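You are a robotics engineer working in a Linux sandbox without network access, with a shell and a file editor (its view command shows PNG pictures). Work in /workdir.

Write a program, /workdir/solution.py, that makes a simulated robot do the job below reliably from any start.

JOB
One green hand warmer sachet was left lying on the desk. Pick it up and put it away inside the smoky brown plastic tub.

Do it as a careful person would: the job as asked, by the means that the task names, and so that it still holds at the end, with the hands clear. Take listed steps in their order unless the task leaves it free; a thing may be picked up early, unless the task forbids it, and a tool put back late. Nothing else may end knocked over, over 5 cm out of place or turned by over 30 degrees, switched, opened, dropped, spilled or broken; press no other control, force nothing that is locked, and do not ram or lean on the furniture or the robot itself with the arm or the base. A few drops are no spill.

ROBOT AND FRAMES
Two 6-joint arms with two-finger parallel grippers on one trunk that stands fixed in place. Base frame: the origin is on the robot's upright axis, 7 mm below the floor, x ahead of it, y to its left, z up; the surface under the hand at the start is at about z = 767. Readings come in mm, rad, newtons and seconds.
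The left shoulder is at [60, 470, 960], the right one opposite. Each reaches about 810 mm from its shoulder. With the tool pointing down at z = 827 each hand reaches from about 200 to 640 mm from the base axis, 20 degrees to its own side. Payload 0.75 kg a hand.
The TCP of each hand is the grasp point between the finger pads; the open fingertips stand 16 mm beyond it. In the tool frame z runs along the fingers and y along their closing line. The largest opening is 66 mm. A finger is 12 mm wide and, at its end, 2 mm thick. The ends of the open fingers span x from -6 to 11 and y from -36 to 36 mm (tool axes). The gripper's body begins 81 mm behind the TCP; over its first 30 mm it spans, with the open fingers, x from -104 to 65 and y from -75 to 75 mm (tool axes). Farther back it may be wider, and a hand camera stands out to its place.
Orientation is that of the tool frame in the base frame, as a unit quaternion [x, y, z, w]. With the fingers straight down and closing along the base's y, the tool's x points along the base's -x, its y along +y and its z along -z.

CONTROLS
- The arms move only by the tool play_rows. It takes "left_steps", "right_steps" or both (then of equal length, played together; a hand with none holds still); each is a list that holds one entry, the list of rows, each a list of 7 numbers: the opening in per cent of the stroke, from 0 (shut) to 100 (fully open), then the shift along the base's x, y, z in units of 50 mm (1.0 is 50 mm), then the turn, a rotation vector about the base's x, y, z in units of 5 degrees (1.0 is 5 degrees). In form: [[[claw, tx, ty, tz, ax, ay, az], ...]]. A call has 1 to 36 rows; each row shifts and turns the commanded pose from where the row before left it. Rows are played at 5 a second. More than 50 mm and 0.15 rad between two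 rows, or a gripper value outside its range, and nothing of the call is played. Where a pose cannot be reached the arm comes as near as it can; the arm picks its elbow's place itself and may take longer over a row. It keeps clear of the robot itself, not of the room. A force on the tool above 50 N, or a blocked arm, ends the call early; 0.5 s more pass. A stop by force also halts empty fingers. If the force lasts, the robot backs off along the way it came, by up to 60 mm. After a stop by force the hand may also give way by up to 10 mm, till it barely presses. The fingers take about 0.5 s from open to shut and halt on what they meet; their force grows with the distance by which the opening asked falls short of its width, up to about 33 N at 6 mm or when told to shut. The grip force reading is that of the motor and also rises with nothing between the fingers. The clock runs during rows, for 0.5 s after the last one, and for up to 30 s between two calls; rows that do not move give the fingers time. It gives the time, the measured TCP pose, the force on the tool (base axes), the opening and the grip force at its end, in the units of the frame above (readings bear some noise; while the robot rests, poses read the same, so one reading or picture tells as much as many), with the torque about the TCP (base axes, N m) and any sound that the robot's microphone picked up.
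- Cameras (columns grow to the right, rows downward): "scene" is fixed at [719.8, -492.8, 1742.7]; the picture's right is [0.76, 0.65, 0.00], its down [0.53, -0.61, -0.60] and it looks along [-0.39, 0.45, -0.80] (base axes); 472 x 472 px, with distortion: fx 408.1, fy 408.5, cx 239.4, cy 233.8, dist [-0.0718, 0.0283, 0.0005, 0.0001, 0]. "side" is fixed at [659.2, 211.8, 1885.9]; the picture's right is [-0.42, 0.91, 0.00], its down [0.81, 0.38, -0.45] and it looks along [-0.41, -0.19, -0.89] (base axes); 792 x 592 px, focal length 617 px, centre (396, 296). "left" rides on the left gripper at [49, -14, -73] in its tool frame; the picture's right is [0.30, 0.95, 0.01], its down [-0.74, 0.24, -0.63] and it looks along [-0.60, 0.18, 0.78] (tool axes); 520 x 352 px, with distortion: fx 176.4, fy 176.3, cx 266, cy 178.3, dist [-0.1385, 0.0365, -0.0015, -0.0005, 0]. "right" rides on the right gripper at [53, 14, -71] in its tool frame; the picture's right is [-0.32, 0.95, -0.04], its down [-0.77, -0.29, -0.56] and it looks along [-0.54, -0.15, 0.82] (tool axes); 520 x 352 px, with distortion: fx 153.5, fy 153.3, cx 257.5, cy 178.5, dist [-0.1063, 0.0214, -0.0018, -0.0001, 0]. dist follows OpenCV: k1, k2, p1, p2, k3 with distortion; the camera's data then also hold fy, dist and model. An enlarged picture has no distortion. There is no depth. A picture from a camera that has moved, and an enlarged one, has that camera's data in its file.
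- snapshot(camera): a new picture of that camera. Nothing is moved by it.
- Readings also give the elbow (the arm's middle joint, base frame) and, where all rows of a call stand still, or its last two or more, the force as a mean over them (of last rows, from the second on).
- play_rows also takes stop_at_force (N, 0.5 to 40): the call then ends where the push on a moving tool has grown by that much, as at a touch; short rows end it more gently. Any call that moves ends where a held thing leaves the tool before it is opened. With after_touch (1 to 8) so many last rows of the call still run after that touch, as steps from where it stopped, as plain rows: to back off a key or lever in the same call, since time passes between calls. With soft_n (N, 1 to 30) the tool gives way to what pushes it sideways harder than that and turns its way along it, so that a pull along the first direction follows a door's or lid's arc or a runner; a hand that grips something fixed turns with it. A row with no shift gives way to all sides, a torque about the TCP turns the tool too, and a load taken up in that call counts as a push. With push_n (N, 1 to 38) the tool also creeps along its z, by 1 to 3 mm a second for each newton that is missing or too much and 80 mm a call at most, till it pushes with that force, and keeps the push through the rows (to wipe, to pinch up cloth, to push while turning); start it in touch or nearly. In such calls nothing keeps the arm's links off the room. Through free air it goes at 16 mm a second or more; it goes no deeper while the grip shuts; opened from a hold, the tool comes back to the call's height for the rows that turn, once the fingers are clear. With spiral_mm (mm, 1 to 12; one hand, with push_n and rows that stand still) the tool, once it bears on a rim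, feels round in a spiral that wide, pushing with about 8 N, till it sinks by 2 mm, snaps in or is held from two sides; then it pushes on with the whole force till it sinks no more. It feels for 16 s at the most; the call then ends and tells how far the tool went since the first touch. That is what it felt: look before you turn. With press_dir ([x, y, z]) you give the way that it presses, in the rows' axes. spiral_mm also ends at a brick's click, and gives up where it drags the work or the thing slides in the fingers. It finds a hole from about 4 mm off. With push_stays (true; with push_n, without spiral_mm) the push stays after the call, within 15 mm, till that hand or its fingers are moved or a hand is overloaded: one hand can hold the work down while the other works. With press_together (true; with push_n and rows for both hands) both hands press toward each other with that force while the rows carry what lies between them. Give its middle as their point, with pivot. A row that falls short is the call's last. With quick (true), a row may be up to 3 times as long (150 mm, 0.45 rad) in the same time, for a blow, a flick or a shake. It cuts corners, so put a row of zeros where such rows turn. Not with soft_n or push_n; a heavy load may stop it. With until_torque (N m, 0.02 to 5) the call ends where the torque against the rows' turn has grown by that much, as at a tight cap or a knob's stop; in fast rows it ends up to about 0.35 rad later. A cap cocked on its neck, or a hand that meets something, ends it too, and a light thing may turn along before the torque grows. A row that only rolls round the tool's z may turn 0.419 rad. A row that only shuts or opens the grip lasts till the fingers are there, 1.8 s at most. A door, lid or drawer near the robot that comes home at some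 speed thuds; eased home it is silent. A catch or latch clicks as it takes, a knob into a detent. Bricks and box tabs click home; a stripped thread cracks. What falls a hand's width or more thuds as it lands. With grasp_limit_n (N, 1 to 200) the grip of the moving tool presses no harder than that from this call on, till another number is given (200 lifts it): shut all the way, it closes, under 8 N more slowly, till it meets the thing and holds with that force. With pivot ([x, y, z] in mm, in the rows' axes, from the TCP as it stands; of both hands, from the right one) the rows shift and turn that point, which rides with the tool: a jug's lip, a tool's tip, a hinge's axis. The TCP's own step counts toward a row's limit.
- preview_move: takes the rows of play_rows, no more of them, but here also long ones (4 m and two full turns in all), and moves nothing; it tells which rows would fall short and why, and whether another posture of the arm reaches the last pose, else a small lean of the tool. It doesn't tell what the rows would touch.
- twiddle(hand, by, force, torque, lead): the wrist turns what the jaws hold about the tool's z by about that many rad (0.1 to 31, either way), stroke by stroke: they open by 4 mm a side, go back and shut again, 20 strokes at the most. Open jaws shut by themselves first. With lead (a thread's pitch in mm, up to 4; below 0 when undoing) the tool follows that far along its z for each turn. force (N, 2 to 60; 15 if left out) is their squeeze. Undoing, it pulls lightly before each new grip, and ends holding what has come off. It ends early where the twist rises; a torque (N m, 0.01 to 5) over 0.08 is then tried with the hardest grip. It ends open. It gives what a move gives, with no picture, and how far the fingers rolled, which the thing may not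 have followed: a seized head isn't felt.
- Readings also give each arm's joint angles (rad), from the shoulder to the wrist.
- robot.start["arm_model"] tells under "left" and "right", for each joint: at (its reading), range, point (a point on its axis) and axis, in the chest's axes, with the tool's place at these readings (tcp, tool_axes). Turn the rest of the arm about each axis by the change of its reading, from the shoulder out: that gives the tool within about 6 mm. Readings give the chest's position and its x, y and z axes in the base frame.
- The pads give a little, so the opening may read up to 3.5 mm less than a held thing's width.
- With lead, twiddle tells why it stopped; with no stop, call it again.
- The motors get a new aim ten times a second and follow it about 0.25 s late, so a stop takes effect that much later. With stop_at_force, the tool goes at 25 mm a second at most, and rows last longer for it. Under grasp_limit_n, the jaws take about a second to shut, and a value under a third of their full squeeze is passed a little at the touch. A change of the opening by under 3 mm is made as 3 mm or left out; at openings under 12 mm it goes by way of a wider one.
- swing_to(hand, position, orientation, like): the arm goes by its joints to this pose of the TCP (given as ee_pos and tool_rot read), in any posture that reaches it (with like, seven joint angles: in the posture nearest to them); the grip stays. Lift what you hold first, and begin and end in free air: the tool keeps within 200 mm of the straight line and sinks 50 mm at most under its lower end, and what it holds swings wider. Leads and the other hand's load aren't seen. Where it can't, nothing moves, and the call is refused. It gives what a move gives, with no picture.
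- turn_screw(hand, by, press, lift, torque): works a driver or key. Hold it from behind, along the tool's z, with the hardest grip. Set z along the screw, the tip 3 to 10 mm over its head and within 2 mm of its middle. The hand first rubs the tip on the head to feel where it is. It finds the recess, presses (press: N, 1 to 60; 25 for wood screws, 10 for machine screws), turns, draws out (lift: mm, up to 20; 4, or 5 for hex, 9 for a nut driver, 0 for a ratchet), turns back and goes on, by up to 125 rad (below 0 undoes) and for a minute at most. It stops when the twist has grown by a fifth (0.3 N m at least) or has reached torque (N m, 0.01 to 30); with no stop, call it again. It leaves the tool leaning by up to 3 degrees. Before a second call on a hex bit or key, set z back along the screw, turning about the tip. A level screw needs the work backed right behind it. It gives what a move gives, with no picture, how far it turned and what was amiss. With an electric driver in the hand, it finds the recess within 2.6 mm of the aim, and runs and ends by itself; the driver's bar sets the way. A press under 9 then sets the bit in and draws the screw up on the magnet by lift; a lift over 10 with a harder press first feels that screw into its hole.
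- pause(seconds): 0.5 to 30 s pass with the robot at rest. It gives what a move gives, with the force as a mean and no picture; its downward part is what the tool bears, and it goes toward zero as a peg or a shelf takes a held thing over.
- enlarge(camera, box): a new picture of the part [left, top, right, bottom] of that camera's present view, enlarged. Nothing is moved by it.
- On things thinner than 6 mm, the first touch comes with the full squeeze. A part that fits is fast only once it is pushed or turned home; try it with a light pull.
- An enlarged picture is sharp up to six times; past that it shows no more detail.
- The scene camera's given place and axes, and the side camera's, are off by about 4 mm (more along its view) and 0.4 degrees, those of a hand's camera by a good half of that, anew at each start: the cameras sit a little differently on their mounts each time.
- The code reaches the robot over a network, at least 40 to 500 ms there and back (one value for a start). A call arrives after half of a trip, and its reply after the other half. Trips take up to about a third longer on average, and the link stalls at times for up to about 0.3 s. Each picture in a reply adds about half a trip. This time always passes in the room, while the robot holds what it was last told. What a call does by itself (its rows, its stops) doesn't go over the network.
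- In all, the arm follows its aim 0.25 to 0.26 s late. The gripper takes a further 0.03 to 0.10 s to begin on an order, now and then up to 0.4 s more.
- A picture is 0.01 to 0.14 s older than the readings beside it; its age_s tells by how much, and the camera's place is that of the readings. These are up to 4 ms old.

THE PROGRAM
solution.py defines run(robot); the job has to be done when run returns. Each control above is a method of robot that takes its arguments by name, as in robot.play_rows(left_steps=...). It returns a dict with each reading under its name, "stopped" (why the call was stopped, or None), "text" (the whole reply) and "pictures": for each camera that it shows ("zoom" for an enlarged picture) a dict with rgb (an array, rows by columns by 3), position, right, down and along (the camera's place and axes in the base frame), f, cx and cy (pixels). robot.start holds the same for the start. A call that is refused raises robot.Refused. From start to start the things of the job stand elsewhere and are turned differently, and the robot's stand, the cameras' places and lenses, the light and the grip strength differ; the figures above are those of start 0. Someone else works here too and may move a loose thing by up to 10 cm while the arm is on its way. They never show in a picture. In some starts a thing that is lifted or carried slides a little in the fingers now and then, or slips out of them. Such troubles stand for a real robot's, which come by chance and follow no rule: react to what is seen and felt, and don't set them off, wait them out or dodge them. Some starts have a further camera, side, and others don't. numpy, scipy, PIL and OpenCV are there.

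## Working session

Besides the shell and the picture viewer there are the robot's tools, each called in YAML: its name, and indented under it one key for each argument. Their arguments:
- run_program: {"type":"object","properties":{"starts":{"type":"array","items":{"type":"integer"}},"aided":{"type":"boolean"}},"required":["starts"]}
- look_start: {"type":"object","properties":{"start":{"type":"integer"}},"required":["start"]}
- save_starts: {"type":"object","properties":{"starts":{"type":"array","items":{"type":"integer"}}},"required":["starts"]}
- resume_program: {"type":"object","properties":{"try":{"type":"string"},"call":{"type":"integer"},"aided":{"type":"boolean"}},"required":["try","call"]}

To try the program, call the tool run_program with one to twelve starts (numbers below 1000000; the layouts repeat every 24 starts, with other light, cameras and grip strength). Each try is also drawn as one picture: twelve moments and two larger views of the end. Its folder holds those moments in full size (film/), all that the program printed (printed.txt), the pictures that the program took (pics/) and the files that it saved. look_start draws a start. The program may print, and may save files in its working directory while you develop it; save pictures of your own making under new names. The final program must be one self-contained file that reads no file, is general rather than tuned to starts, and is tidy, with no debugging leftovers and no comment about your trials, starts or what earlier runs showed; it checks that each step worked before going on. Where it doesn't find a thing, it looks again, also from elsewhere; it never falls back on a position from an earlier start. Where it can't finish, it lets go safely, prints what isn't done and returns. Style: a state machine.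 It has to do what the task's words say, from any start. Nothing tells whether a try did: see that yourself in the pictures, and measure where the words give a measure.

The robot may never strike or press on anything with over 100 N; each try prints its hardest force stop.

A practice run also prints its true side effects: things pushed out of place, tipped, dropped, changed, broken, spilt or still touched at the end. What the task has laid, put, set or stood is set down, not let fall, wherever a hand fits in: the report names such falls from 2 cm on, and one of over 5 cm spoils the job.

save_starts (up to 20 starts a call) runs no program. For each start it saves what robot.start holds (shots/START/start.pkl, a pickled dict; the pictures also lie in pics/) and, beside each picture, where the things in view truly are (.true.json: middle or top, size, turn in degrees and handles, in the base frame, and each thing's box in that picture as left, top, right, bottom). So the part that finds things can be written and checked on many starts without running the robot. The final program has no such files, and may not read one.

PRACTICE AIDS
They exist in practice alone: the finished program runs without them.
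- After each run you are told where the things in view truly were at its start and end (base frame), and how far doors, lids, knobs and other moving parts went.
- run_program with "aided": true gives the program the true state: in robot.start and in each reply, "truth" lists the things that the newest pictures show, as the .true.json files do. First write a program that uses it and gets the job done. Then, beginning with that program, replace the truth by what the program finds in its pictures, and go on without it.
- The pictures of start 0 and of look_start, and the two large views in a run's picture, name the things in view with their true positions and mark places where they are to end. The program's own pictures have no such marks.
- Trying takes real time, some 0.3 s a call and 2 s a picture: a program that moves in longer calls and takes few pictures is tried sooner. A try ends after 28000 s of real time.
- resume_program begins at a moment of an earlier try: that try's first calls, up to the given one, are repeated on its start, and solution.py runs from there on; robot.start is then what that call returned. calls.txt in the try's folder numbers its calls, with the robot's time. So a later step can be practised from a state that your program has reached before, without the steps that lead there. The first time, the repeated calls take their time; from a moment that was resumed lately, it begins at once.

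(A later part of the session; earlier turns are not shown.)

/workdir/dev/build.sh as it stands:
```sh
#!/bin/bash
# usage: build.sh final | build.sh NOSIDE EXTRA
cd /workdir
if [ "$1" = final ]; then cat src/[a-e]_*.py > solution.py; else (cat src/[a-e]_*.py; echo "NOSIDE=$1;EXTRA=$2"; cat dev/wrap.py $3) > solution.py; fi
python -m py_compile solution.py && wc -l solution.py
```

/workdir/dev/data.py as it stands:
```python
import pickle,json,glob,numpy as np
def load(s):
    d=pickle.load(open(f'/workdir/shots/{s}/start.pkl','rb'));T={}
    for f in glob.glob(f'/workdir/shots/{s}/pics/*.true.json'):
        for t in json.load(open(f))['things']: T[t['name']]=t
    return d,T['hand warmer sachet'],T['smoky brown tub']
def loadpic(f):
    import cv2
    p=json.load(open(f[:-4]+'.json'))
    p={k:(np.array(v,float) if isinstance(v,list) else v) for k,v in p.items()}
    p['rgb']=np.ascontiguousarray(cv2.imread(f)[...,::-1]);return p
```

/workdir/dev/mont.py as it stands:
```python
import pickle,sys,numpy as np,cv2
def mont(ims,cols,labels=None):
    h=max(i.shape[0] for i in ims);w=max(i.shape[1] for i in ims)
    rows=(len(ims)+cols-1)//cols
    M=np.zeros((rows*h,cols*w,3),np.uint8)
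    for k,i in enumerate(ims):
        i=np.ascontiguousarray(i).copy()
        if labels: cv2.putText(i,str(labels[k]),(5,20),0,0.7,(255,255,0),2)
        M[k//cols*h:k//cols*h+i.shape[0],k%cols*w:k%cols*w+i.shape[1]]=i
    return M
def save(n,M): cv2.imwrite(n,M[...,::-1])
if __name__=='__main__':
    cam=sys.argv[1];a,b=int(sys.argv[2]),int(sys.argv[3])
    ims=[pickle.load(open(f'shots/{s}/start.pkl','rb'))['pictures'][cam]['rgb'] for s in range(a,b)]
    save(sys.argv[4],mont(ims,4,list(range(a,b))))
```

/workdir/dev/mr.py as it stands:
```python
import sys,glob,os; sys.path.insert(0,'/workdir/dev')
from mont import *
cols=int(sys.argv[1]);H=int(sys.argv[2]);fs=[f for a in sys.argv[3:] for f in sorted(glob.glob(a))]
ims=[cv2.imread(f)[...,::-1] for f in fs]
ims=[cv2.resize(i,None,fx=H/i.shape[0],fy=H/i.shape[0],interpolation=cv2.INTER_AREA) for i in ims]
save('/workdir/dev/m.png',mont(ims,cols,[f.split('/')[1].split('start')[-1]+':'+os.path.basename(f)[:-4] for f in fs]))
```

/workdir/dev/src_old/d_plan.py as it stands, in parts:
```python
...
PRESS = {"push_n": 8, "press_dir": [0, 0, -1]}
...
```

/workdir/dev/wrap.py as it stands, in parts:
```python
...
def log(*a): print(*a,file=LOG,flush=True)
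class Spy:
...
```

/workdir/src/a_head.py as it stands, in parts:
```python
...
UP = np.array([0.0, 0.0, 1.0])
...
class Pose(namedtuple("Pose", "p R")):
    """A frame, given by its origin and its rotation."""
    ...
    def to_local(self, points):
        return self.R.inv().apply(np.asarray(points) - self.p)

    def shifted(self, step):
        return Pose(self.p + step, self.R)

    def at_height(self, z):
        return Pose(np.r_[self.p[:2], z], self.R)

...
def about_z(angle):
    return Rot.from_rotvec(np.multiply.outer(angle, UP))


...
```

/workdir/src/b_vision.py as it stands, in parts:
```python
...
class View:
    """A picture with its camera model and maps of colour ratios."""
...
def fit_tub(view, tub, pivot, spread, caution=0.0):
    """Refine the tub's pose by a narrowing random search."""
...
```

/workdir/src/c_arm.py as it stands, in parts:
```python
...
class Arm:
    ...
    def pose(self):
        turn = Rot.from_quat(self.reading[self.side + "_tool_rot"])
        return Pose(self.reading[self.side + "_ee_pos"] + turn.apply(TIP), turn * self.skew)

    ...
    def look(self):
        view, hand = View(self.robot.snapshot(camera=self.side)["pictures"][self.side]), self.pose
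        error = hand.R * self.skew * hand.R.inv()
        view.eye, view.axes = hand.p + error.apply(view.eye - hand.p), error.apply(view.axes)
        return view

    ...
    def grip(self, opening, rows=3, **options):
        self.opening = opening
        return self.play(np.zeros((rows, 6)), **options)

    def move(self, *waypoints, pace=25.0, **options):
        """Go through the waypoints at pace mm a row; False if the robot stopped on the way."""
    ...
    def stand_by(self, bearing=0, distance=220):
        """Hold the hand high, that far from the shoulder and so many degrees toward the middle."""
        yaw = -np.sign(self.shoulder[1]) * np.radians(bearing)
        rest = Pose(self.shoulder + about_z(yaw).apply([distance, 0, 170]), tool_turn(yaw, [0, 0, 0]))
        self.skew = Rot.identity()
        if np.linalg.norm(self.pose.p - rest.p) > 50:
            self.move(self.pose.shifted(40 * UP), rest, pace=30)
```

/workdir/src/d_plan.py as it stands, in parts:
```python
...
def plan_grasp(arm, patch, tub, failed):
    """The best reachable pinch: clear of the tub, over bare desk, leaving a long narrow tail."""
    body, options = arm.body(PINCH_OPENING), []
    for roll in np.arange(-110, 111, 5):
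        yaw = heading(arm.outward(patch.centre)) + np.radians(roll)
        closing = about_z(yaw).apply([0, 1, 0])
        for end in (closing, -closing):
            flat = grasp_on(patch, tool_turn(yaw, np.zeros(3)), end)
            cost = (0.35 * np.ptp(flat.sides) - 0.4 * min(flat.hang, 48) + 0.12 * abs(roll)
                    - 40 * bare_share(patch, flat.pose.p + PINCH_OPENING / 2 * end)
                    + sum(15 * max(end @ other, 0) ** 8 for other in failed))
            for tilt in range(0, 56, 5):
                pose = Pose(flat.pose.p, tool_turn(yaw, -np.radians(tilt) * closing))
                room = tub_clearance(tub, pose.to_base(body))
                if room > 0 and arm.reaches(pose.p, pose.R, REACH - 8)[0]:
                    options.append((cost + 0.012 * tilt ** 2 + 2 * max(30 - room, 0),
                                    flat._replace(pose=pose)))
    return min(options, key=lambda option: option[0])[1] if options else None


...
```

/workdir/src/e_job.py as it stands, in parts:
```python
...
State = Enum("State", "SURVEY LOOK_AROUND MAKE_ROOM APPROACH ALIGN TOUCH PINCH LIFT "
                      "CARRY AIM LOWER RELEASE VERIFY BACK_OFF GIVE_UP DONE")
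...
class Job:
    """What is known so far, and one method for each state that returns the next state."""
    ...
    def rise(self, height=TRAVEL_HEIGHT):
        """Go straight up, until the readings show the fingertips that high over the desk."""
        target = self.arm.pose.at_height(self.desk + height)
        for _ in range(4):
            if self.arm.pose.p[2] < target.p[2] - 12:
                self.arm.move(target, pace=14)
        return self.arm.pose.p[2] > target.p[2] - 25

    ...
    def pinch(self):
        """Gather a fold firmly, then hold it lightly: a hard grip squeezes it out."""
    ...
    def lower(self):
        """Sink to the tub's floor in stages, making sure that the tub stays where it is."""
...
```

```bash
cd /workdir && sq(){ sed 's/\.0\b//g; s/, / /g; s/  */ /g; s/right //; s/\[ /[/g' | cut -c1-190; }; cat runs/010_start0/log.txt | sq; echo; sed -n '/^CARRY/,$p' runs/010_start21/log.txt | sq
```

```text
SURVEY
 sachet 2 [452.4 -422.8 764. ] share 0.98 tips [-128.1 -148.8]
 tub [365.4 -210.9 760. ] 20 0.48
 tub [374.8 -220.7 760. ] 20 0.84
MAKE_ROOM
APPROACH
 3 r 10.3 [154.1 -97.8 -314.3] -> [435.8 -405.4 864.9] F [2.6 1.1 7] w 60.1 0.1 S [446 -417 771] T [368 -215 828]
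 grasp [435.7 -420.4 764. ] [81.9 4.9 -0.7 0. ] [-1. 0.1 0. ] hang 48 err [-0.3 14. 84.7]
ALIGN
 sachet 4 [442.1 -408.7 764. ] share 1.08 stray 23 tips [36.8 23.9]
 moved False 0.54/0.32[0 0] 0.88/0.58[0 0]
 7 r 13.9 [-12.9 0.5 -64.7] -> [423.9 -407 799.1] F [3.7 -0.7 5.9] w 60.1 0.1 S [446 -417 771] T [368 -215 828]
 sachet 8 [443.1 -414.1 764. ] share 1.15 stray 8 tips [38.3 12.5]
 moved False 0.54/0.32[0 0] 0.88/0.60[0 0]
 grasp [422.4 -411.1 764. ] [81.9 4.9 -0.7 0. ] [-1. 0.1 0. ] hang 62 err [1.4 3.1 18.9]
TOUCH
 11 r 16.6 [0. 0. 0.] -> [424.7 -406.5 786.9] F [2 0.8 10.4] w 60.1 0.4 S [446 -417 771] T [368 -215 828]
 12 r 18.4 [0. 0. 0.] -> [426.2 -406.4 786.9] F [1.6 0.1 13.1] w 59.5 0.1 S [445 -417 771] T [368 -215 828]
 sachet 13 [439.9 -418.9 770.7] share 0.97 stray 3 tips [26.7 9.6]
PINCH
 14 r 21 [0. 0. 0.] -> [426.9 -406 786.3] F [0.7 0.5 1.8] w 12.1 1.4 stopped in row 2 (hand): the held thing left the tool; the commanded pose is now the S [445 -417 773] T [368 -215 828]
 15 r 23.2 [0. 0. 0.] -> [432.6 -405.4 785.6] F [-1 -0.6 8.9] w 3.4 4.5 S [449 -417 774] T [368 -215 828]
LIFT
 16 r 25.6 [0. -0. 57.3] -> [423.2 -406.4 826.8] F [-3 -0.5 -7.8] w 1.9 7.4 S [437 -417 798] T [368 -215 828]
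 17 r 26.9 [9.4 1. 16.1] -> [431.7 -406.2 840.8] F [0.5 -1.4 -7] w 1.9 7.4 S [445 -415 807] T [368 -215 828]
 18 r 30 [0. 0. 147.1] -> [438.9 -405.5 986.4] F [1.4 -0.4 -8] w 1.9 7.5 S [446 -416 948] T [368 -215 828]
CARRY
 tub [367.9 -212.8 766.7] 18 0.43
 tub [376.6 -217.6 766.7] 19 0.81
 21 r 39.6 [-62.2 190.4 1.3] -> [376.1 -215.4 999.7] F [-10.2 -10.4 -4.8] w 1.6 5.6 S [388 -220 962] T [368 -215 828]
 place [0. 0. 22.] [88.6 0. -0. 0. ] desk 767 tubz 767
AIM
 moved False 0.47/0.30[0 0] 0.56/0.44[0 0]
 SIGHT 24 0.62 [-4.1 3.2 -3.9] yaw -4.5 skew [-2.3 -6.5 -0. ] abs [372.5 -214.3 762.8]
 25 r 44 [-1.5 2.9 -79.7] -> [375.4 -210.5 923.9] F [1.6 2.7 5.4] w 1.9 7.1 S [383 -211 883] T [368 -215 828]
 moved False 0.46/0.34[0 0] 0.54/0.34[0 0] 0.35/0.24[0 0]
 SIGHT 28 0.38 [5.7 1.2 1.5] yaw -1.1 skew [0.7 -1.1 -0. ] abs [378.2 -213.1 764.3]
 place [-0. 0. 22.] [80.6 0. -0. 0. ] desk 767 tubz 764
LOWER
 29 r 48.3 [5.3 -0.7 -71.6] -> [380.6 -211.3 852.5] F [2 2.8 5.4] w 1.6 5.9 S [386 -216 814] T [368 -215 828]
 moved False 0.45/0.26[0 0] 0.57/0.34[0 0]
 32 r 51.3 [0. -0.1 -50.3] -> [380.7 -212 802] F [2.9 2.4 5.3] w 1.6 5.9 S [392 -221 780] T [382 -230 828]
 moved True 0.37/0.47[14 -14] 0.17/0.64[14 -14]
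 FAIL the tub did not stay in place
 AT [-0.1 -0.7 21.8] over desk 19
BACK_OFF
 36 r 56.1 [-0. -0. 185.6] -> [380.5 -212.7 968.9] F [0.7 -1.6 -9.5] w 1.2 4.9 S [389 -215 926] T [383 -232 828]
 37 r 57.4 [0.2 0.7 18.7] -> [381.6 -211.2 988] F [0.7 -0.8 -9.1] w 1.2 5.2 S [391 -212 945] T [383 -232 828]
CARRY
 tub [382.4 -229.7 766.7] 20 0.39
 tub [390.6 -235.1 766.7] 19 0.51
 40 r 64.8 [9.2 -21.4 -0.3] -> [390.7 -229.9 992.7] F [13 9.6 3.1] w 1.2 5.1 S [410 -224 956] T [383 -232 828]
 place [0. 0. 22.] [85.4 0. -0. 0. ] desk 767 tubz 767
AIM
 moved False 0.48/0.32[0 0] 0.55/0.37[0 0]
 SIGHT 43 0.63 [-3.8 2.8 -4.4] yaw -4 skew [-3.1 -6. -0. ] abs [386.8 -232.3 762.4]
 44 r 69 [-1.8 -0.8 -72.7] -> [388.1 -233 933.1] F [0.9 1.6 6.8] w 1.6 5.7 S [403 -226 893] T [383 -232 828]
 moved False 0.54/0.33[0 0] 0.50/0.32[0 0] 0.41/0.29[0 0]
 SIGHT 47 0.40 [4.9 1.9 1.5] yaw -1.2 skew [0.3 -0.6 -0. ] abs [391.7 -230.4 763.8]
 place [0. -0. 22.] [80.4 0. -0. 0. ] desk 767 tubz 764
LOWER
 48 r 73.6 [5.8 4.1 -81.3] -> [393.9 -229.4 851.9] F [2.6 1.5 5.9] w 2.2 8.4 S [415 -221 819] T [383 -232 828]
 moved False 0.50/0.31[0 0] 0.56/0.31[0 0]
 51 r 76.6 [-0. 0.5 -50.1] -> [394.6 -227.2 804] F [2.3 2.5 8.9] w 1.9 8.5 S [411 -228 779] T [387 -237 828]
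 moved False 0.44/0.31[0 0] 0.58/0.34[7 -7]
 AT [1.2 1.6 24.2] over desk 21
RELEASE
 55 r 79 [0. 0. 0.] -> [393.5 -228.1 800.6] F [0.2 0.2 4.9] w 13.9 0.2 S [414 -227 779] T [386 -238 828]
 56 r 80.3 [0. 0. 0.] -> [392.3 -229.1 799.7] F [0.3 1.7 3.7] w 27.9 0.1 S [412 -228 778] T [386 -238 828]
 57 r 81.6 [0. 0. 0.] -> [392.3 -229.1 799.7] F [-1.8 -0.6 3.6] w 44 0 S [411 -228 777] T [386 -238 828]
 58 r 85.3 [-0. 0. 188.] -> [392.8 -229.9 971.5] F [0.4 0.1 -8.7] w 44 0 S [411 -228 777] T [386 -238 828]
 59 r 86.7 [-0.5 0.8 16.2] -> [393.1 -229.9 987.2] F [0.5 0 -8] w 44 0.1 S [411 -228 777] T [386 -238 828]
VERIFY
 SIGHT 60 0.58 [4.4 -12.9 0.7] yaw 1.6 skew [-3.6 -1. -0. ] abs [396.1 -243.3 764.5]
 sachet 60 [420.8 -228.5 770.7] share 0.98 stray 174 tips [34.4 -3. ]
 61 r 91.8 [-110.6 -240. 158.9] -> [287 -465.7 1156.2] F [2 1.4 -7.3] w 44 0 S [411 -228 777] T [386 -238 828]
PATH sur mak app ali tou pin lif car aim low ! 19 bac car aim low 21 rel ver

CARRY
 tub [352.2 91.8 767.6] 40 0.55
 tub [353.7 95.5 767.6] 42 0.73
 22 r 52 [-250.8 173.8 -1.9] -> [412.8 51.9 1005.7] F [6.6 8 -0.5] w 2 4.1 S [418 58 964] T [355 100 830]
 place [6. -0. 22.] [-47.4 15.6 -2.5 0. ] desk 768 tubz 768
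AIM
 moved False 0.67/0.49[0 0] 0.51/0.23[0 0]
 SIGHT 25 0.52 [1.3 -6.4 -4.9] yaw 2.7 skew [0.9 2. 0. ] abs [354.9 89.1 762.7]
 26 r 57.9 [-49.5 38.8 -86.5] -> [362.2 88.5 939.4] F [4.4 7.5 7.3] w 2 4.8 S [353 110 903] T [355 100 830]
 moved False 0.58/0.45[0 0] 0.56/0.26[0 0] 0.47/0.44[0 7]
 SIGHT 29 0.51 [0.2 8.5 -0.1] yaw -0.5 skew [-0.4 1.1 0. ] abs [355.1 97.6 762.6]
 place [6. -0. 22.] [-47.4 15.6 -2.5 0. ] desk 768 tubz 763
LOWER
 30 r 63.4 [-2.7 7.1 -89.8] -> [358.5 95 847.8] F [-4.9 -9.3 3.8] w 2 5 S [354 113 812] T [355 100 830]
 moved False 0.46/0.37[0 0] 0.65/0.32[0 0]
 33 r 67.1 [1.2 1. -48.1] -> [358.6 95.8 799.7] F [-3 -6.9 4.2] w 2.3 6.2 S [351 111 780] T [345 103 830]
 moved True 0.55/0.48[-7 0] 0.45/0.57[-14 0]
 FAIL the tub did not stay in place
 AT [5.1 0.6 22. ] over desk 17
BACK_OFF
 37 r 72.8 [-1.2 -2.3 186.9] -> [358.2 96 953.6] F [5 9.6 -5.6] w 2.3 4.2 S [367 99 910] T [343 99 830]
 38 r 74.5 [-0.8 -2.5 33. ] -> [357.5 96.2 987.5] F [5.1 8.8 -4.6] w 1.2 3.4 S [368 104 942] T [343 99 830]
CARRY
 tub [340.5 91.5 767.6] 41 0.47
 tub [340.3 94.4 767.6] 44 0.49
 41 r 82.3 [-9.7 -1.2 -0.7] -> [350.6 94.7 992.2] F [19 34.1 5.3] w 2 5.9 S [366 105 953] T [343 99 830]
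 place [12. -0. 22.6] [-46.4 13.4 -6.7 0. ] desk 768 tubz 768
AIM
 moved False 0.62/0.35[0 0] 0.53/0.32[0 0]
 SIGHT 44 0.52 [1.9 5.2 -6.6] yaw 3.2 skew [2.2 3.2 0. ] abs [342.3 99.5 761. ]
 45 r 87.3 [1.7 11.9 -72.6] -> [349.9 103.5 947] F [-1.3 -5.1 3.2] w 2 6 S [364 118 907] T [343 99 830]
 moved False 0.65/0.41[0 0] 0.56/0.31[0 0] 0.51/0.31[0 0]
 SIGHT 48 0.45 [-0.2 -0.8 1.8] yaw 1.6 skew [0.2 -0.3 0. ] abs [342. 98.7 762.8]
 place [18. 0. 22.] [-40.8 14.2 -10.4 0. ] desk 768 tubz 763
LOWER
 49 r 92.9 [2.3 3.4 -97. ] -> [350.6 106.9 851.7] F [1.2 5.4 5.8] w 1.6 5.3 S [355 131 811] T [342 99 830]
 moved False 0.64/0.35[0 0] 0.61/0.26[0 0]
 52 r 96.6 [1.7 0.3 -51.6] -> [350.5 104.4 802.4] F [-5.5 -11.4 -1.1] w 0 25.6 stopped in row 7 (hand): the held thing left the tool; the commanded pose is now the S [383 145 780] T [342 99 
 FAIL the sachet did not get down to the tub's floor
 AT [14.6 -0.6 24.2] over desk 19
BACK_OFF
 54 r 98.8 [0. 0. 0.] -> [350.5 104.2 802.3] F [-8.3 -20.2 -1.2] w 44.1 0.1 S [383 145 780] T [342 99 830]
 55 r 102.7 [-1.1 -2.2 184.6] -> [352.3 106.3 964.9] F [-1 -4.1 -9.9] w 44.1 0.1 S [383 145 780] T [342 99 830]
 56 r 104.2 [-2.9 -4.4 22. ] -> [350.6 104.6 992.1] F [10.7 24.8 0.7] w 44.1 0 S [383 145 780] T [342 99 830]
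 57 r 109.7 [-68.1 -574.5 153.8] -> [283.7 -471.1 1174.2] F [-3.2 2.7 -11.7] w 44.1 0 S [383 145 780] T [342 99 830]
SURVEY
 sachet 59 [375.3 142.7 771.6] share 0.58 stray 321 tips [-598.1 -539.5]
 tub [336.6 92.6 767.6] 43 0.59
 tub [340.5 95.2 767.6] 44 0.64
VERIFY
 SIGHT 60 0.26 [-27.6 8.8 0.1] yaw 3.4 skew [1.1 -1.8 -0. ] abs [312.9 104. 767.7]
 sachet 60 [329.6 142.6 771.6] share 0.20 stray 38 tips [-594.4 -537.4]
PATH sur mak app ali tou pin lif car aim low ! 17 bac car aim low ! 19 bac sur ver
```

```bash
cd /workdir && ls runs/010_start0/pics/*right.png runs/010_start21/pics/*right.png runs/010_start1/pics/*right.png runs/010_start22/pics/*right.png | sed 's/.*start//; s/.pics./:/; s/_right.png//' | tr '\n' ' '; ls runs/010_start0/film; python dev/mr.py 4 264 'runs/010_start0/pics/0[2-6]?_right.png' 'runs/010_start21/pics/0[2-5]?_right.png' 'runs/010_start1/pics/0[3-5]?_right.png'
```

```text
0:000 0:005 0:009 0:014 0:026 0:030 0:039 0:047 0:051 0:060 0:067 1:000 1:007 1:011 1:016 1:028 1:032 1:044 1:051 21:000 21:007 21:011 21:016 21:029 21:033 21:043 21:051 21:055 21:062 21:071 22:000 22:007 22:011 22:016 22:028 22:032 22:041 22:048 00_0s.png
01_10s.png
02_14s.png
03_27s.png
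04_40s.png
05_45s.png
06_52s.png
07_58s.png
08_65s.png
09_74s.png
10_85s.png
11_92s.png
```

View /workdir/dev/m.png

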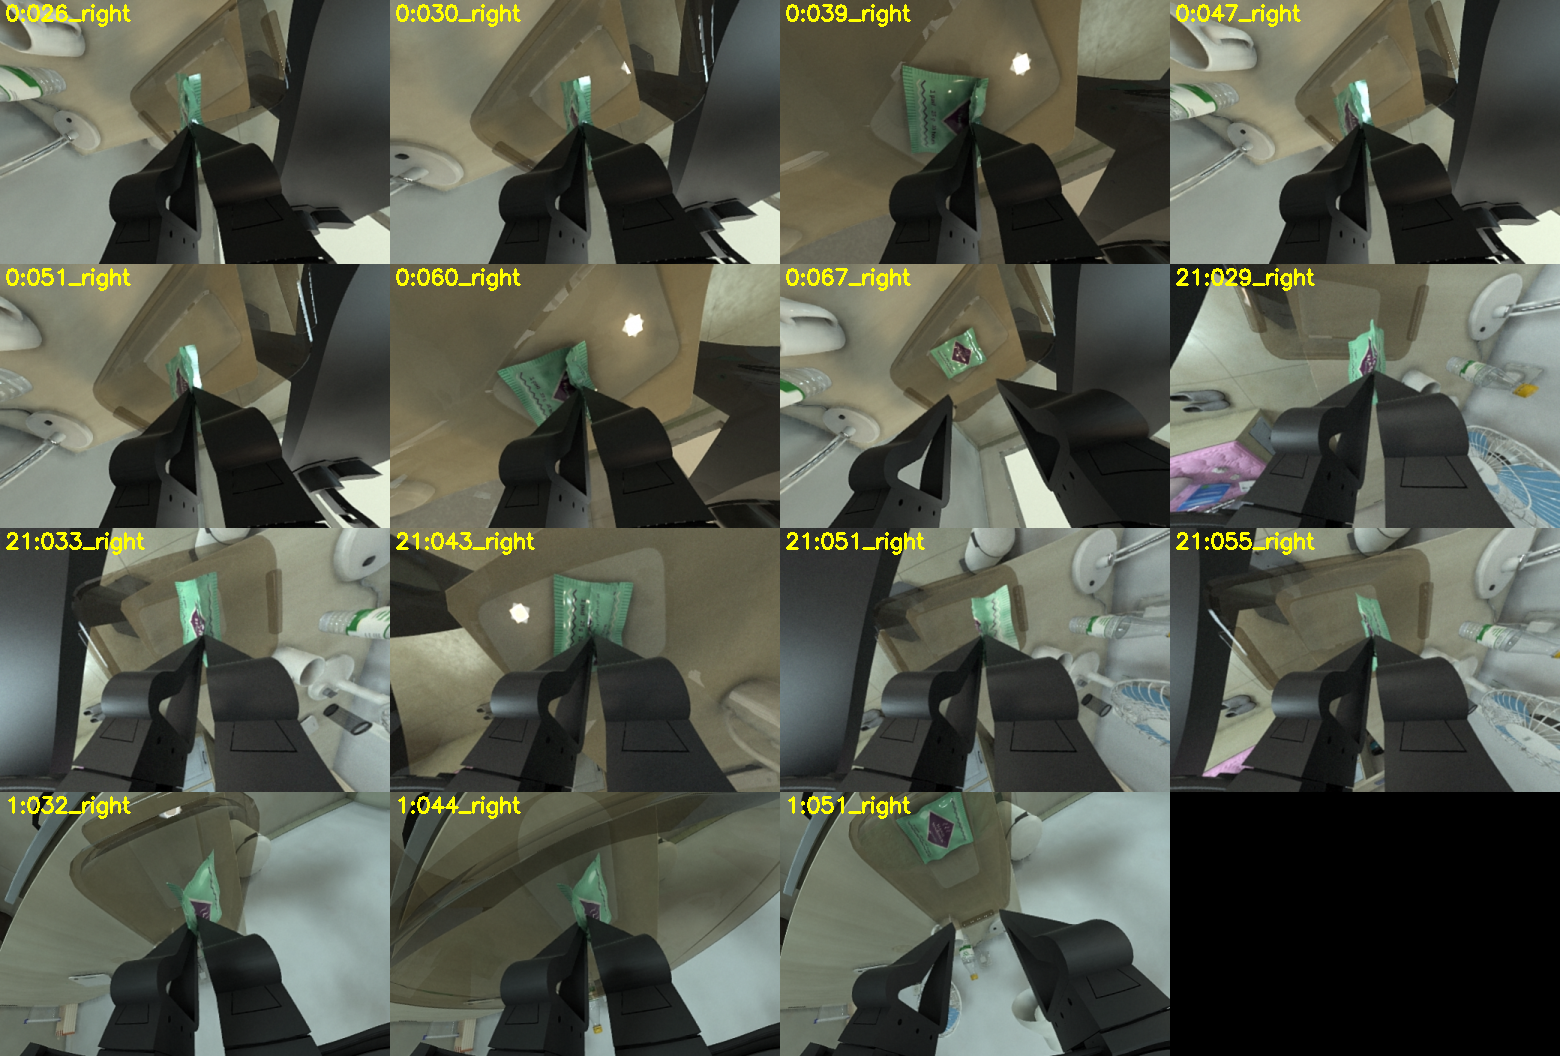

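```bash
cd /workdir && cat > dev/sq <<'E'
#!/bin/bash
sed 's/\.0\b//g; s/, / /g; s/  */ /g; s/right //; s/\[ /[/g' | cut -c1-${1:-170}
E
chmod +x dev/sq; for s in 1 22; do sed -n '/^TOUCH/,/^VERIFY/p' runs/010_start$s/log.txt | grep -v moved | dev/sq; echo; done
cat > dev/caltub.py <<'E'
import sys,time,re; sys.path.insert(0,'dev')
from data import *
exec(''.join(open(f).read() for f in sorted(glob.glob('src/*.py'))))
np.set_printoptions(precision=1,suppress=True)
def recs(pat):
    out=[]
    for d in sorted(glob.glob(pat)):
        R=pickle.load(open(d+'/rec.pkl','rb'));P=[(f,loadpic(f)) for f in sorted(glob.glob(d+'/pics/*_right.png'))]
        k=0
        for n,hand,tub,eye,axes,a in R:
            hand=Pose(*hand)
            c=[(abs(np.linalg.norm(p['position']-hand.p)-np.linalg.norm(eye-hand.p))*20+np.linalg.norm(p['position']-eye),i) for i,(f,p) in enumerate(P) if i>=k]
            i=min(c)[1];k=i;v=View(P[i][1]);v.eye,v.axes=eye,axes
            out.append((P[i][0],v,hand,Pose(*tub),a))
    return out
if __name__=='__main__':
  D=[r for r in recs('runs/010_*') if r[2].p[2]<1000]
  for rim,foot in [((116,77,26),(93,56,20)),((114,75,26),(93,56,20)),((112,75,22),(93,56,20)),((112,74,22),(93,56,20)),((114,75,20),(93,56,20)),((114,75,26),(96,58,20)),((114,75,26),(90,53,20)),((110,73,20),(93,56,20))]:
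    TUB_RIM,TUB_FOOT=rim,foot;o=[]
    for f,v,h,t,a in D:
        desk={'0':767,'1':763,'21':769,'22':769}[re.search(r'start(\d+)',f)[1]]
        r=fit_tub(v,t.at_height(desk),h.p,[9,9,8,.06,.06,.06],.001);o.append((r.score,r.pose.p[2]-desk,a[0]))
    o=np.array(o);print(rim,foot,'%.3f'%o[:,0].mean(),'dz hover',o[o[:,2]>5,1].mean().round(1),o[o[:,2]>5,1].std().round(1),'rim',o[o[:,2]<5,1])
E
python dev/caltub.py
```

```text
TOUCH
 12 r 21.6 [0. 0. 0.] -> [611.2 -116.8 783.4] F [-5.5 -3.7 6.5] w 60 0 S [606 -99 767] T [495 87 824]
 13 r 23.2 [0. 0. 0.] -> [613.9 -116.9 783.4] F [-10.5 -7.6 13.1] w 60 0.7 S [608 -98 767] T [495 87 824]
 sachet 14 [604.6 -90. 767.9] share 1.13 stray 3 tips [6.8 42.5]
PINCH
 15 r 25.6 [0. 0. 0.] -> [613.4 -112.3 782.6] F [-10.8 -5.6 11.7] w 12.2 1.2 S [613 -99 771] T [495 87 824]
 16 r 27.7 [0. 0. 0.] -> [612.9 -111.6 781.5] F [5.1 4.4 15] w 1.8 9.1 S [613 -102 771] T [495 87 824]
LIFT
 17 r 29.6 [0. 0. 57.9] -> [602.5 -120.1 788.3] F [-2.5 -0.8 -9.2] w 1.8 8.4 S [601 -109 773] T [495 87 824]
 18 r 31.3 [10.4 8.5 51.1] -> [616 -110.6 839] F [-3 -0.6 -8.4] w 1.8 6.7 S [618 -102 814] T [495 87 824]
 19 r 34.4 [-1.3 -0.8 144.9] -> [622 -107.7 983] F [-1.6 -0.7 -9.6] w 1.8 7.3 S [626 -99 958] T [495 87 824]
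CARRY
 tub [496.2 89.8 763.9] 32 0.55
 tub [498.6 89.4 763.9] 33 0.93
 22 r 43.8 [-164.3 172.8 0.5] -> [459.7 63.3 996.4] F [22.5 26.8 7.1] w 1.8 6.7 S [461 77 974] T [495 87 824]
 place [-42. 6. 72.7] [31.9 22.8 -11.5 0. ] desk 764 tubz 764
AIM
 SIGHT 25 0.61 [-6.3 0.3 -0.7] yaw 1.7 skew [2.1 0.8 0. ] abs [492.3 89.7 763.2]
 26 r 47.8 [-8.6 3.9 -79.9] -> [449 65.2 936.6] F [-20.2 -30.7 -5.4] w 1.6 6.6 S [451 76 914] T [495 87 824]
 SIGHT 29 0.55 [3.9 3.3 0.2] yaw -0.2 skew [0.9 -0.5 0. ] abs [496.2 93. 763.4]
 place [-36. -0. 76.4] [30. 20. -17.2 0. ] desk 764 tubz 763
LOWER
 30 r 51 [14.3 3.6 -31.5] -> [461.9 70.8 910.1] F [-1.4 -2.5 4.7] w 1.8 6.5 S [464 81 887] T [495 87 824]
 31 r 52 [1.4 -2. -5. ] -> [462.4 68.9 901.1] F [-12 -15.9 -1.1] w 1.6 6.1 S [465 79 879] T [495 87 824]
 34 r 54.9 [1.3 0.4 -45.8] -> [464.4 69.2 860.3] F [4.3 5.7 5.9] w 1.6 6 S [467 78 836] T [495 87 824]
 35 r 56 [-0.7 0.1 -5. ] -> [463.4 67.6 850.4] F [-20.3 -29.8 -1] w 1.6 6.3 S [466 76 827] T [495 87 824]
 36 r 57.1 [0.3 1.7 4.9] -> [463.8 68.1 847.9] F [12.2 16.8 2.8] w 1.6 6.6 S [466 77 825] T [495 87 824]
 AT [-36.7 -1.1 68.9] over desk 68
RELEASE
 40 r 59.6 [0. 0. 0.] -> [463.1 67.7 849.9] F [-17.5 -26 -2.1] w 13.8 0.1 S [462 73 816] T [495 87 824]
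 41 r 60.9 [0. 0. 0.] -> [462.8 67.4 843.6] F [16.4 21.7 1.2] w 27.8 0 S [463 65 773] T [495 87 824]
 42 r 62.6 [0. 0. 0.] -> [463.3 67 844.4] F [-16.1 -23.8 -2.3] w 43.7 0 S [463 65 773] T [495 87 824]
 43 r 65.7 [-1.3 -1.7 139.3] -> [465.9 69.5 963.7] F [3.6 5.1 -5.8] w 43.7 0 S [463 65 773] T [495 87 824]
 44 r 66.9 [-3.9 -4.2 20.1] -> [463.7 66.4 985.9] F [17.4 23.5 0.4] w 43.7 0 S [463 65 773] T [495 87 824]
VERIFY

TOUCH
 12 r 19.6 [0. 0. 0.] -> [645.5 -132.7 790.5] F [-14.2 -7.1 9] w 60 0.1 S [636 -130 773] T [478 21 830]
 13 r 21.2 [0. 0. 0.] -> [645.2 -130.3 790.4] F [-19.9 -9.6 10.1] w 60 0 S [636 -128 773] T [478 21 830]
 sachet 14 [637.2 -136.6 775.4] share 0.89 stray 2 tips [3.3 14.2]
PINCH
 15 r 24.1 [0. 0. 0.] -> [651.7 -135.4 791.4] F [23.8 9.6 -0.6] w 11.7 2.3 stopped in row 2 (hand): the held thing left the tool; the commanded pose is now the S [646 -13
 16 r 27.1 [0. 0. 0.] -> [655.7 -130.5 789.6] F [-11.5 -4.7 13.9] w 2.7 4.6 S [649 -130 781] T [478 21 830]
LIFT
 17 r 29.5 [-0.1 -0.1 56.4] -> [648.9 -135.8 802.5] F [31.8 14.2 -7.5] w 1.8 7.2 S [640 -135 786] T [478 21 830]
 18 r 31.1 [6.7 5.2 43.5] -> [655.4 -131.5 841.6] F [15.3 6.5 -5.7] w 1.8 7.5 S [648 -132 821] T [478 21 830]
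 19 r 34.2 [-2. -1.2 148.4] -> [660.4 -126.4 990.8] F [-5 -1.1 -8.9] w 1.8 7.1 S [655 -128 967] T [478 21 830]
CARRY
 tub [487.7 15.4 771.4] 119 0.27
 tub [471.8 16.7 771.4] 125 0.95
 22 r 43.8 [-172.4 142.2 0.4] -> [489.6 13.6 1001.4] F [-4.4 -3.1 -6.8] w 1.8 7.2 S [486 5 979] T [478 21 830]
 place [-6. -18. 59.1] [89.7 25. -1.5 0. ] desk 771 tubz 771
AIM
 SIGHT 25 0.38 [-1.7 6.4 -0.8] yaw 0.2 skew [1.4 3.5 -0. ] abs [470.1 23.1 770.6]
 26 r 47.6 [9.1 -8.1 -77.4] -> [495.5 4.7 949.5] F [1.3 0.2 4.4] w 1.8 7 S [493 -10 934] T [478 21 830]
 SIGHT 29 0.35 [-2.2 0.2 -0.9] yaw 0.5 skew [0.4 0.9 -0. ] abs [467.9 23.3 769.7]
 place [-18. -18. 59.3] [90.2 23. -3.3 0. ] desk 771 tubz 770
LOWER
 30 r 51 [-5. 10.5 -55.1] -> [489.5 14 892] F [-6.4 -7.4 2] w 1.5 5.7 S [485 -1 877] T [478 21 830]
 33 r 53.7 [1.4 1.7 -47.3] -> [490.7 15.3 843.2] F [-17.5 -19.3 0.6] w 1.8 7 S [486 -1 829] T [478 21 830]
 AT [-18.3 -17.6 57.8] over desk 56
RELEASE
 37 r 55.8 [0. 0. 0.] -> [490.5 15.4 842.1] F [-21.5 -21.7 0.8] w 13.8 0 S [492 -3 783] T [478 21 830]
 38 r 57 [0. 0. 0.] -> [490.4 15.7 842.2] F [-21.4 -22.5 -0.2] w 27.6 0.1 S [492 -3 783] T [478 21 830]
 39 r 58.3 [0. 0. 0.] -> [490.7 16.4 841.5] F [7.8 9.4 4.3] w 43.8 0.1 S [492 -3 783] T [478 21 830]
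 40 r 61.3 [-1.6 -1.8 149.8] -> [490.2 16.7 963.1] F [-2.8 -0.2 -8] w 43.8 0 S [492 -3 783] T [478 21 830]
 41 r 62.7 [-1.1 -2.1 28.2] -> [490.5 16.1 994.6] F [7.5 6.8 -4.3] w 43.8 0.2 S [492 -3 783] T [478 21 830]
VERIFY

(116, 77, 26) (93, 56, 20) 0.534 dz hover -2.5 5.8 rim [ -3.7  -3.9  -0.2 -11.5  -8.9   1. ]
(114, 75, 26) (93, 56, 20) 0.509 dz hover -0.5 7.6 rim [ -2.3  -2.    2.9 -11.5  -5.5   2. ]
(112, 75, 22) (93, 56, 20) 0.504 dz hover 0.6 7.0 rim [ -1.9  -3.2   2.5 -12.   -9.4   7.6]
(112, 74, 22) (93, 56, 20) 0.498 dz hover 1.7 7.7 rim [ -2.4  -3.1   3.2 -12.2  -9.2   6.9]
(114, 75, 20) (93, 56, 20) 0.509 dz hover -1.0 7.2 rim [ -2.6  -2.9   2.3 -11.7  -8.8   2. ]
(114, 75, 26) (96, 58, 20) 0.509 dz hover -0.5 7.6 rim [ -2.3  -2.    2.7 -11.5  -5.5   2. ]
(114, 75, 26) (90, 53, 20) 0.509 dz hover -0.5 7.6 rim [ -2.3  -2.    2.9 -11.5  -5.5   2. ]
(110, 73, 20) (93, 56, 20) 0.489 dz hover 2.8 8.3 rim [ -0.9  -1.6   4.4 -12.4  -8.1   3.9]
```

```bash
cd /workdir && grep -o "T \[.*" runs/007_start21/log.txt | uniq; cat > dev/exp4.py <<'E'
VAR=[(38.,9.),(56.,-18.),(46.,9.),(60.,-8.)]
def run(robot):
    global PINCH_OPENING,HEM
    robot=Spy(robot);job=Job(robot);T=lambda:robot.T['hand warmer sachet'];S=lambda:np.array(T()['centre'])
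    k0={446:0,606:1,637:2,488:3,603:0,615:1,580:2,542:3,569:0,579:1,520:2,496:3}[int(S()[0])]
    for rep in range(2):
        PINCH_OPENING,HEM=VAR[(k0+rep*2)%4]
        st=State.SURVEY
        for n in range(14):
            prev=st;st=getattr(job,st.name.lower())()
            if st in(State.TOUCH,State.GIVE_UP):break
        arm=job.arm
        for k in range(5):
            z=arm.pose.p[2];arm.grip(PINCH_OPENING,5,**PRESS)
            if z-arm.pose.p[2]<1.2 and k:break
        s0=arm.pose.to_local(S());job.pinch();w=arm.width
        g=job.grasp;top=g.pose.at_height(job.desk+170);tr=[];t0=arm.reading['time_s']
        for k in range(11):
            arm.move(Pose(top.p-(k%2)*50*UP,top.R*about_z(.6*(k%2))),pace=16)
            if S()[2]<job.desk+30:tr.append('LOST');break
            tr.append('%d'%(arm.pose.p[2]-S()[2]))
            if k==1:arm.look();log(T())
        print('RES',PINCH_OPENING,HEM,rep,'hang %d'%g.hang,s0.round()[:2],'w',w,arm.width,'%ds:'%(arm.reading['time_s']-t0),*tr[::2],tr[-1])
        arm.move(g.pose.at_height(job.desk+90),g.pose.at_height(job.desk+25).shifted(10*g.end),pace=14);arm.grip(50,3,grasp_limit_n=200);job.rise();arm.stand_by()
E
sed -i 's/0.4 \* min(flat.hang, 48)/0.4 * min(flat.hang, 120 - HEM - PINCH_OPENING)/' src/d_plan.py; dev/build.sh 0 0 dev/exp4.py
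```

```text
T [355.0, 100.0, 830.0]
T [437.0, 99.0, 830.0]
T [439.0, 103.0, 830.0]
T [440.0, 103.0, 831.0]
T [438.0, 102.0, 830.0]
881 solution.py
```

run_program:
  starts: [0,1,2,3,4,5,6,7,8,9,10,11]
  aided: true

```text
start 0: the program ran to its end; ended at 102 s after 61 calls; force stops 0; side effects: warmer was dropped, not set down; hand warmer sachet was let fall 8 cm into its place; picture: runs/011_start0/film.png
truly, at the start (base frame, mm): hand warmer sachet middle [446.0, -417.0, 771.0], turned 78.0 degrees; smoky brown tub middle [368.0, -215.0, 828.0], turned -160.0 degrees
truly, at the end (base frame, mm): hand warmer sachet middle [462.0, -321.0, 773.0]; smoky brown tub middle [368.0, -215.0, 828.0], turned -160.0 degrees
truly, parts that move: side unit top drawer slides from 0 (shut) to 360 (open) mm: 0 at the start, 0 to 0 on the way, 0 at the end; desk fan speed dial turns from 0 (shut) to 120 (open) degrees: 0 at the start, 0 to 0 on the way, 0 at the end; side unit middle drawer slides from 0 (shut) to 360 (open) mm: 27.5 at the start, 27.5 to 27.5 on the way, 27.5 at the end; desk lamp switch slides from 0 (shut) to 2 (open) mm: -0 at the start, -0 to -0 on the way, -0 at the end; desk fan vanes turns from 0 (shut) to 180 (open) degrees: 0 at the start, 0 to 0 on the way, 0 at the end
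RES 38.0 9.0 0 hang 84 [  3. -33.] w 1.2 0.0 6s: 38 LOST LOST
RES 46.0 9.0 1 hang 83 [24. 25.] w 13.3 0.3 7s: 32 LOST LOST

start 1: the program ran to its end; ended at 111 s after 53 calls; force stops 0; side effects: none; picture: runs/011_start1/film.png
truly, at the start (base frame, mm): hand warmer sachet middle [606.0, -99.0, 767.0], turned 31.0 degrees; smoky brown tub middle [495.0, 87.0, 824.0], turned 33.0 degrees
truly, at the end (base frame, mm): hand warmer sachet middle [647.0, -144.0, 769.0]; smoky brown tub middle [495.0, 87.0, 824.0], turned 33.0 degrees
truly, parts that move: side unit top drawer slides from 0 (shut) to 360 (open) mm: 64.1 at the start, 64.1 to 64.1 on the way, 64.1 at the end; ink pad lid turns from 0 (shut) to 115 (open) degrees: -0 at the start, -0 to -0 on the way, -0 at the end; desk fan speed dial turns from 0 (shut) to 120 (open) degrees: 0 at the start, 0 to 0 on the way, 0 at the end; side unit middle drawer slides from 0 (shut) to 360 (open) mm: 0 at the start, 0 to 0 on the way, 0 at the end
RES 56.0 -18.0 0 hang 81 [-2. 48.] w 1.8 0.0 2s: LOST LOST
RES 60.0 -8.0 1 hang 73 [ 0. 33.] w 3.2 0.0 26s: 23 24 30 26 27 LOST LOST

start 2: the program ran to its end; ended at 126 s after 69 calls; force stops 0; side effects: none; picture: runs/011_start2/film.png
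truly, at the start (base frame, mm): hand warmer sachet middle [637.0, -190.0, 758.0], turned -11.0 degrees; smoky brown tub middle [397.0, 112.0, 816.0], turned -138.0 degrees
truly, at the end (base frame, mm): hand warmer sachet middle [571.0, -167.0, 761.0]; smoky brown tub middle [397.0, 112.0, 816.0], turned -138.0 degrees
truly, parts that move: side unit top drawer slides from 0 (shut) to 360 (open) mm: 0 at the start, 0 to 0 on the way, 0 at the end; desk fan speed dial turns from 0 (shut) to 120 (open) degrees: 0 at the start, 0 to 0 on the way, 0 at the end; desk fan vanes turns from 0 (shut) to 180 (open) degrees: 0 at the start, 0 to 0 on the way, 0 at the end; side unit middle drawer slides from 0 (shut) to 360 (open) mm: 36 at the start, 36 to 36 on the way, 36 at the end
RES 46.0 9.0 0 hang 59 [-17.  31.] w 1.6 1.8 25s: 26 18 17 17 18 20 20
RES 38.0 9.0 1 hang 62 [ -6. -25.] w 1.6 1.6 25s: 26 27 25 24 25 26 26

start 3: the program ran to its end; ended at 159 s after 71 calls; force stops 0; side effects: none; picture: runs/011_start3/film.png
truly, at the start (base frame, mm): hand warmer sachet middle [488.0, -124.0, 761.0], turned 141.0 degrees; smoky brown tub middle [353.0, 34.0, 819.0], turned 139.0 degrees
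truly, at the end (base frame, mm): hand warmer sachet middle [538.0, -216.0, 766.0]; smoky brown tub middle [353.0, 34.0, 819.0], turned 139.0 degrees
truly, parts that move: side unit top drawer slides from 0 (shut) to 360 (open) mm: 0 at the start, 0 to 0 on the way, 0 at the end; desk fan speed dial turns from 0 (shut) to 120 (open) degrees: 0 at the start, 0 to 0 on the way, 0 at the end; side unit middle drawer slides from 0 (shut) to 360 (open) mm: 0 at the start, 0 to 0 on the way, 0 at the end
RES 60.0 -8.0 0 hang 63 [-7. 33.] w 1.8 1.8 29s: 18 22 17 26 27 22 22
RES 56.0 -18.0 1 hang 96 [-2. 57.] w 1.8 1.5 29s: 35 34 34 34 34 33 33

start 4: the program ran to its end; ended at 98 s after 50 calls; force stops 0; side effects: warmer was dropped, not set down; hand warmer sachet was let fall 8 cm into its place; picture: runs/011_start4/film.png
truly, at the start (base frame, mm): hand warmer sachet middle [603.0, -202.0, 760.0], turned 97.0 degrees; smoky brown tub middle [432.0, -48.0, 818.0], turned -36.0 degrees
truly, at the end (base frame, mm): hand warmer sachet middle [641.0, -292.0, 762.0]; smoky brown tub middle [432.0, -48.0, 818.0], turned -36.0 degrees
truly, parts that move: side unit top drawer slides from 0 (shut) to 360 (open) mm: 0 at the start, 0 to 0 on the way, 0 at the end; desk fan speed dial turns from 0 (shut) to 120 (open) degrees: 0 at the start, 0 to 0 on the way, 0 at the end; side unit middle drawer slides from 0 (shut) to 360 (open) mm: 0 at the start, 0 to 0 on the way, 0 at the end; desk fan vanes turns from 0 (shut) to 180 (open) degrees: 0 at the start, 0 to 0 on the way, 0 at the end; kitchen scale tare button slides from 0 (shut) to 2 (open) mm: -0 at the start, -0 to -0 on the way, -0 at the end
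RES 38.0 9.0 0 hang 68 [ -8. -25.] w 5.8 0.0 2s: LOST LOST
RES 46.0 9.0 1 hang 58 [-7. 29.] w 1.7 0.0 15s: 27 35 33 LOST

start 5: the program ran to its end; ended at 129 s after 63 calls; force stops 0; side effects: hand warmer sachet was let fall 3 cm into its place; picture: runs/011_start5/film.png
truly, at the start (base frame, mm): hand warmer sachet middle [615.0, -165.0, 772.0], turned -166.0 degrees; smoky brown tub middle [418.0, -29.0, 830.0], turned -134.0 degrees
truly, at the end (base frame, mm): hand warmer sachet middle [656.0, -212.0, 774.0]; smoky brown tub middle [418.0, -29.0, 830.0], turned -134.0 degrees
truly, parts that move: side unit top drawer slides from 0 (shut) to 360 (open) mm: 0 at the start, 0 to 0 on the way, 0 at the end; desk fan speed dial turns from 0 (shut) to 120 (open) degrees: 0 at the start, 0 to 0 on the way, 0 at the end; desk fan vanes turns from 0 (shut) to 180 (open) degrees: 0 at the start, 0 to 0 on the way, 0 at the end; side unit middle drawer slides from 0 (shut) to 360 (open) mm: 0 at the start, 0 to 0 on the way, 0 at the end
RES 56.0 -18.0 0 hang 93 [ 4. 54.] w 1.8 1.5 26s: 32 32 32 32 32 33 33
RES 60.0 -8.0 1 hang 80 [ 4. 43.] w 2.1 2.4 26s: 0 2 0 4 2 1 1

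start 6: the program ran to its end; ended at 125 s after 53 calls; force stops 0; side effects: none; picture: runs/011_start6/film.png
truly, at the start (base frame, mm): hand warmer sachet middle [580.0, -242.0, 771.0], turned 160.0 degrees; smoky brown tub middle [467.0, -32.0, 828.0], turned 36.0 degrees
truly, at the end (base frame, mm): hand warmer sachet middle [587.0, -207.0, 773.0]; smoky brown tub middle [467.0, -32.0, 828.0], turned 36.0 degrees
truly, parts that move: side unit top drawer slides from 0 (shut) to 360 (open) mm: 0 at the start, 0 to 0 on the way, 0 at the end; desk fan speed dial turns from 0 (shut) to 120 (open) degrees: 0 at the start, 0 to 0 on the way, 0 at the end; desk fan vanes turns from 0 (shut) to 180 (open) degrees: 0 at the start, 0 to 0 on the way, 0 at the end; side unit middle drawer slides from 0 (shut) to 360 (open) mm: 0 at the start, 0 to 0 on the way, 0 at the end
RES 46.0 9.0 0 hang 69 [ -4. -29.] w 9.7 1.9 30s: 19 17 19 18 20 20 20
RES 38.0 9.0 1 hang 76 [ 1. 29.] w 0.0 0.0 2s: LOST LOST

start 7: the program ran to its end; ended at 105 s after 53 calls; force stops 0; side effects: hand warmer sachet was let fall 5 cm into its place; picture: runs/011_start7/film.png
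truly, at the start (base frame, mm): hand warmer sachet middle [542.0, -62.0, 762.0], turned -27.0 degrees; smoky brown tub middle [351.0, 49.0, 820.0], turned 135.0 degrees
truly, at the end (base frame, mm): hand warmer sachet middle [569.0, -78.0, 763.0]; smoky brown tub middle [351.0, 49.0, 820.0], turned 135.0 degrees
truly, parts that move: side unit top drawer slides from 0 (shut) to 360 (open) mm: 0 at the start, 0 to 0 on the way, 0 at the end; desk fan speed dial turns from 0 (shut) to 120 (open) degrees: 0 at the start, 0 to 0 on the way, 0 at the end; side unit middle drawer slides from 0 (shut) to 360 (open) mm: 58.6 at the start, 58.6 to 58.6 on the way, 58.6 at the end
RES 60.0 -8.0 0 hang 71 [ 2. 41.] w 1.5 1.8 26s: 21 22 23 23 23 23 23
RES 56.0 -18.0 1 hang 82 [-0. 49.] w 0.8 0.0 3s: LOST LOST

start 8: the program ran to its end; ended at 151 s after 78 calls; force stops 0; side effects: warmer was dropped, not set down; hand warmer sachet was let fall 14 cm into its place; picture: runs/011_start8/film.png
truly, at the start (base frame, mm): hand warmer sachet middle [569.0, -98.0, 757.0], turned 134.0 degrees; smoky brown tub middle [445.0, 32.0, 815.0], turned 29.0 degrees
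truly, at the end (base frame, mm): hand warmer sachet middle [623.0, -95.0, 759.0]; smoky brown tub middle [445.0, 32.0, 815.0], turned 29.0 degrees
truly, parts that move: side unit top drawer slides from 0 (shut) to 360 (open) mm: 0 at the start, 0 to 0 on the way, 0 at the end; desk fan speed dial turns from 0 (shut) to 120 (open) degrees: 0 at the start, 0 to 0 on the way, 0 at the end; desk fan vanes turns from 0 (shut) to 180 (open) degrees: 0 at the start, 0 to 0 on the way, 0 at the end; desk lamp switch slides from 0 (shut) to 2 (open) mm: -0 at the start, -0 to -0 on the way, -0 at the end
RES 38.0 9.0 0 hang 47 [-12.   4.] w 13.1 0.0 14s: 6 10 19 LOST
RES 46.0 9.0 1 hang 61 [-4. 23.] w 2.2 1.9 28s: 29 32 38 33 34 34 34

start 9: the program ran to its end; ended at 148 s after 69 calls; force stops 0; side effects: none; picture: runs/011_start9/film.png
truly, at the start (base frame, mm): hand warmer sachet middle [579.0, -36.0, 761.0], turned -98.0 degrees; smoky brown tub middle [401.0, 149.0, 819.0], turned -141.0 degrees
truly, at the end (base frame, mm): hand warmer sachet middle [532.0, 6.0, 773.0]; smoky brown tub middle [401.0, 149.0, 819.0], turned -141.0 degrees
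truly, parts that move: side unit top drawer slides from 0 (shut) to 360 (open) mm: 44 at the start, 44 to 44 on the way, 44 at the end; side unit middle drawer slides from 0 (shut) to 360 (open) mm: 29.8 at the start, 29.8 to 29.8 on the way, 29.8 at the end; desk fan speed dial turns from 0 (shut) to 120 (open) degrees: 0 at the start, 0 to 0 on the way, 0 at the end; desk fan vanes turns from 0 (shut) to 180 (open) degrees: 0 at the start, 0 to 0 on the way, 0 at the end
RES 56.0 -18.0 0 hang 88 [ -6. -50.] w 1.0 1.7 29s: 35 37 38 37 39 51 51
RES 60.0 -8.0 1 hang 27 [-15. -24.] w 3.1 0.0 29s: 17 18 31 31 28 23 23

start 10: the program ran to its end; ended at 145 s after 66 calls; force stops 0; side effects: hand warmer sachet was let fall 2 cm into its place; picture: runs/011_start10/film.png
truly, at the start (base frame, mm): hand warmer sachet middle [520.0, -122.0, 758.0], turned -169.0 degrees; smoky brown tub middle [446.0, 72.0, 816.0], turned -139.0 degrees
truly, at the end (base frame, mm): hand warmer sachet middle [488.0, -121.0, 760.0]; smoky brown tub middle [446.0, 72.0, 816.0], turned -139.0 degrees
truly, parts that move: side unit top drawer slides from 0 (shut) to 360 (open) mm: 0 at the start, 0 to 0 on the way, 0 at the end; side unit middle drawer slides from 0 (shut) to 360 (open) mm: 0 at the start, 0 to 0 on the way, 0 at the end
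RES 46.0 9.0 0 hang 59 [-5. 26.] w 1.6 2.0 28s: 23 22 21 21 22 21 21
RES 38.0 9.0 1 hang 53 [ -4. -19.] w 2.0 1.6 28s: 27 28 27 28 26 26 26

start 11: the program ran to its end; ended at 113 s after 55 calls; force stops 0; side effects: none; picture: runs/011_start11/film.png
truly, at the start (base frame, mm): hand warmer sachet middle [496.0, -67.0, 767.0], turned -53.0 degrees; smoky brown tub middle [415.0, 89.0, 825.0], turned 32.0 degrees
truly, at the end (base frame, mm): hand warmer sachet middle [585.0, -83.0, 769.0]; smoky brown tub middle [415.0, 89.0, 825.0], turned 32.0 degrees
truly, parts that move: side unit top drawer slides from 0 (shut) to 360 (open) mm: 0 at the start, 0 to 0 on the way, 0 at the end; side unit middle drawer slides from 0 (shut) to 360 (open) mm: 0 at the start, 0 to 0 on the way, 0 at the end; kitchen scale tare button slides from 0 (shut) to 2 (open) mm: -0 at the start, -0 to -0 on the way, -0 at the end; desk fan vanes turns from 0 (shut) to 180 (open) degrees: 0 at the start, 0 to 0 on the way, 0 at the end
RES 60.0 -8.0 0 hang 69 [-2. 34.] w 4.9 1.7 27s: 16 18 17 17 15 14 14
RES 56.0 -18.0 1 hang 87 [ 6. 54.] w 11.1 0.0 4s: 41 LOST
```

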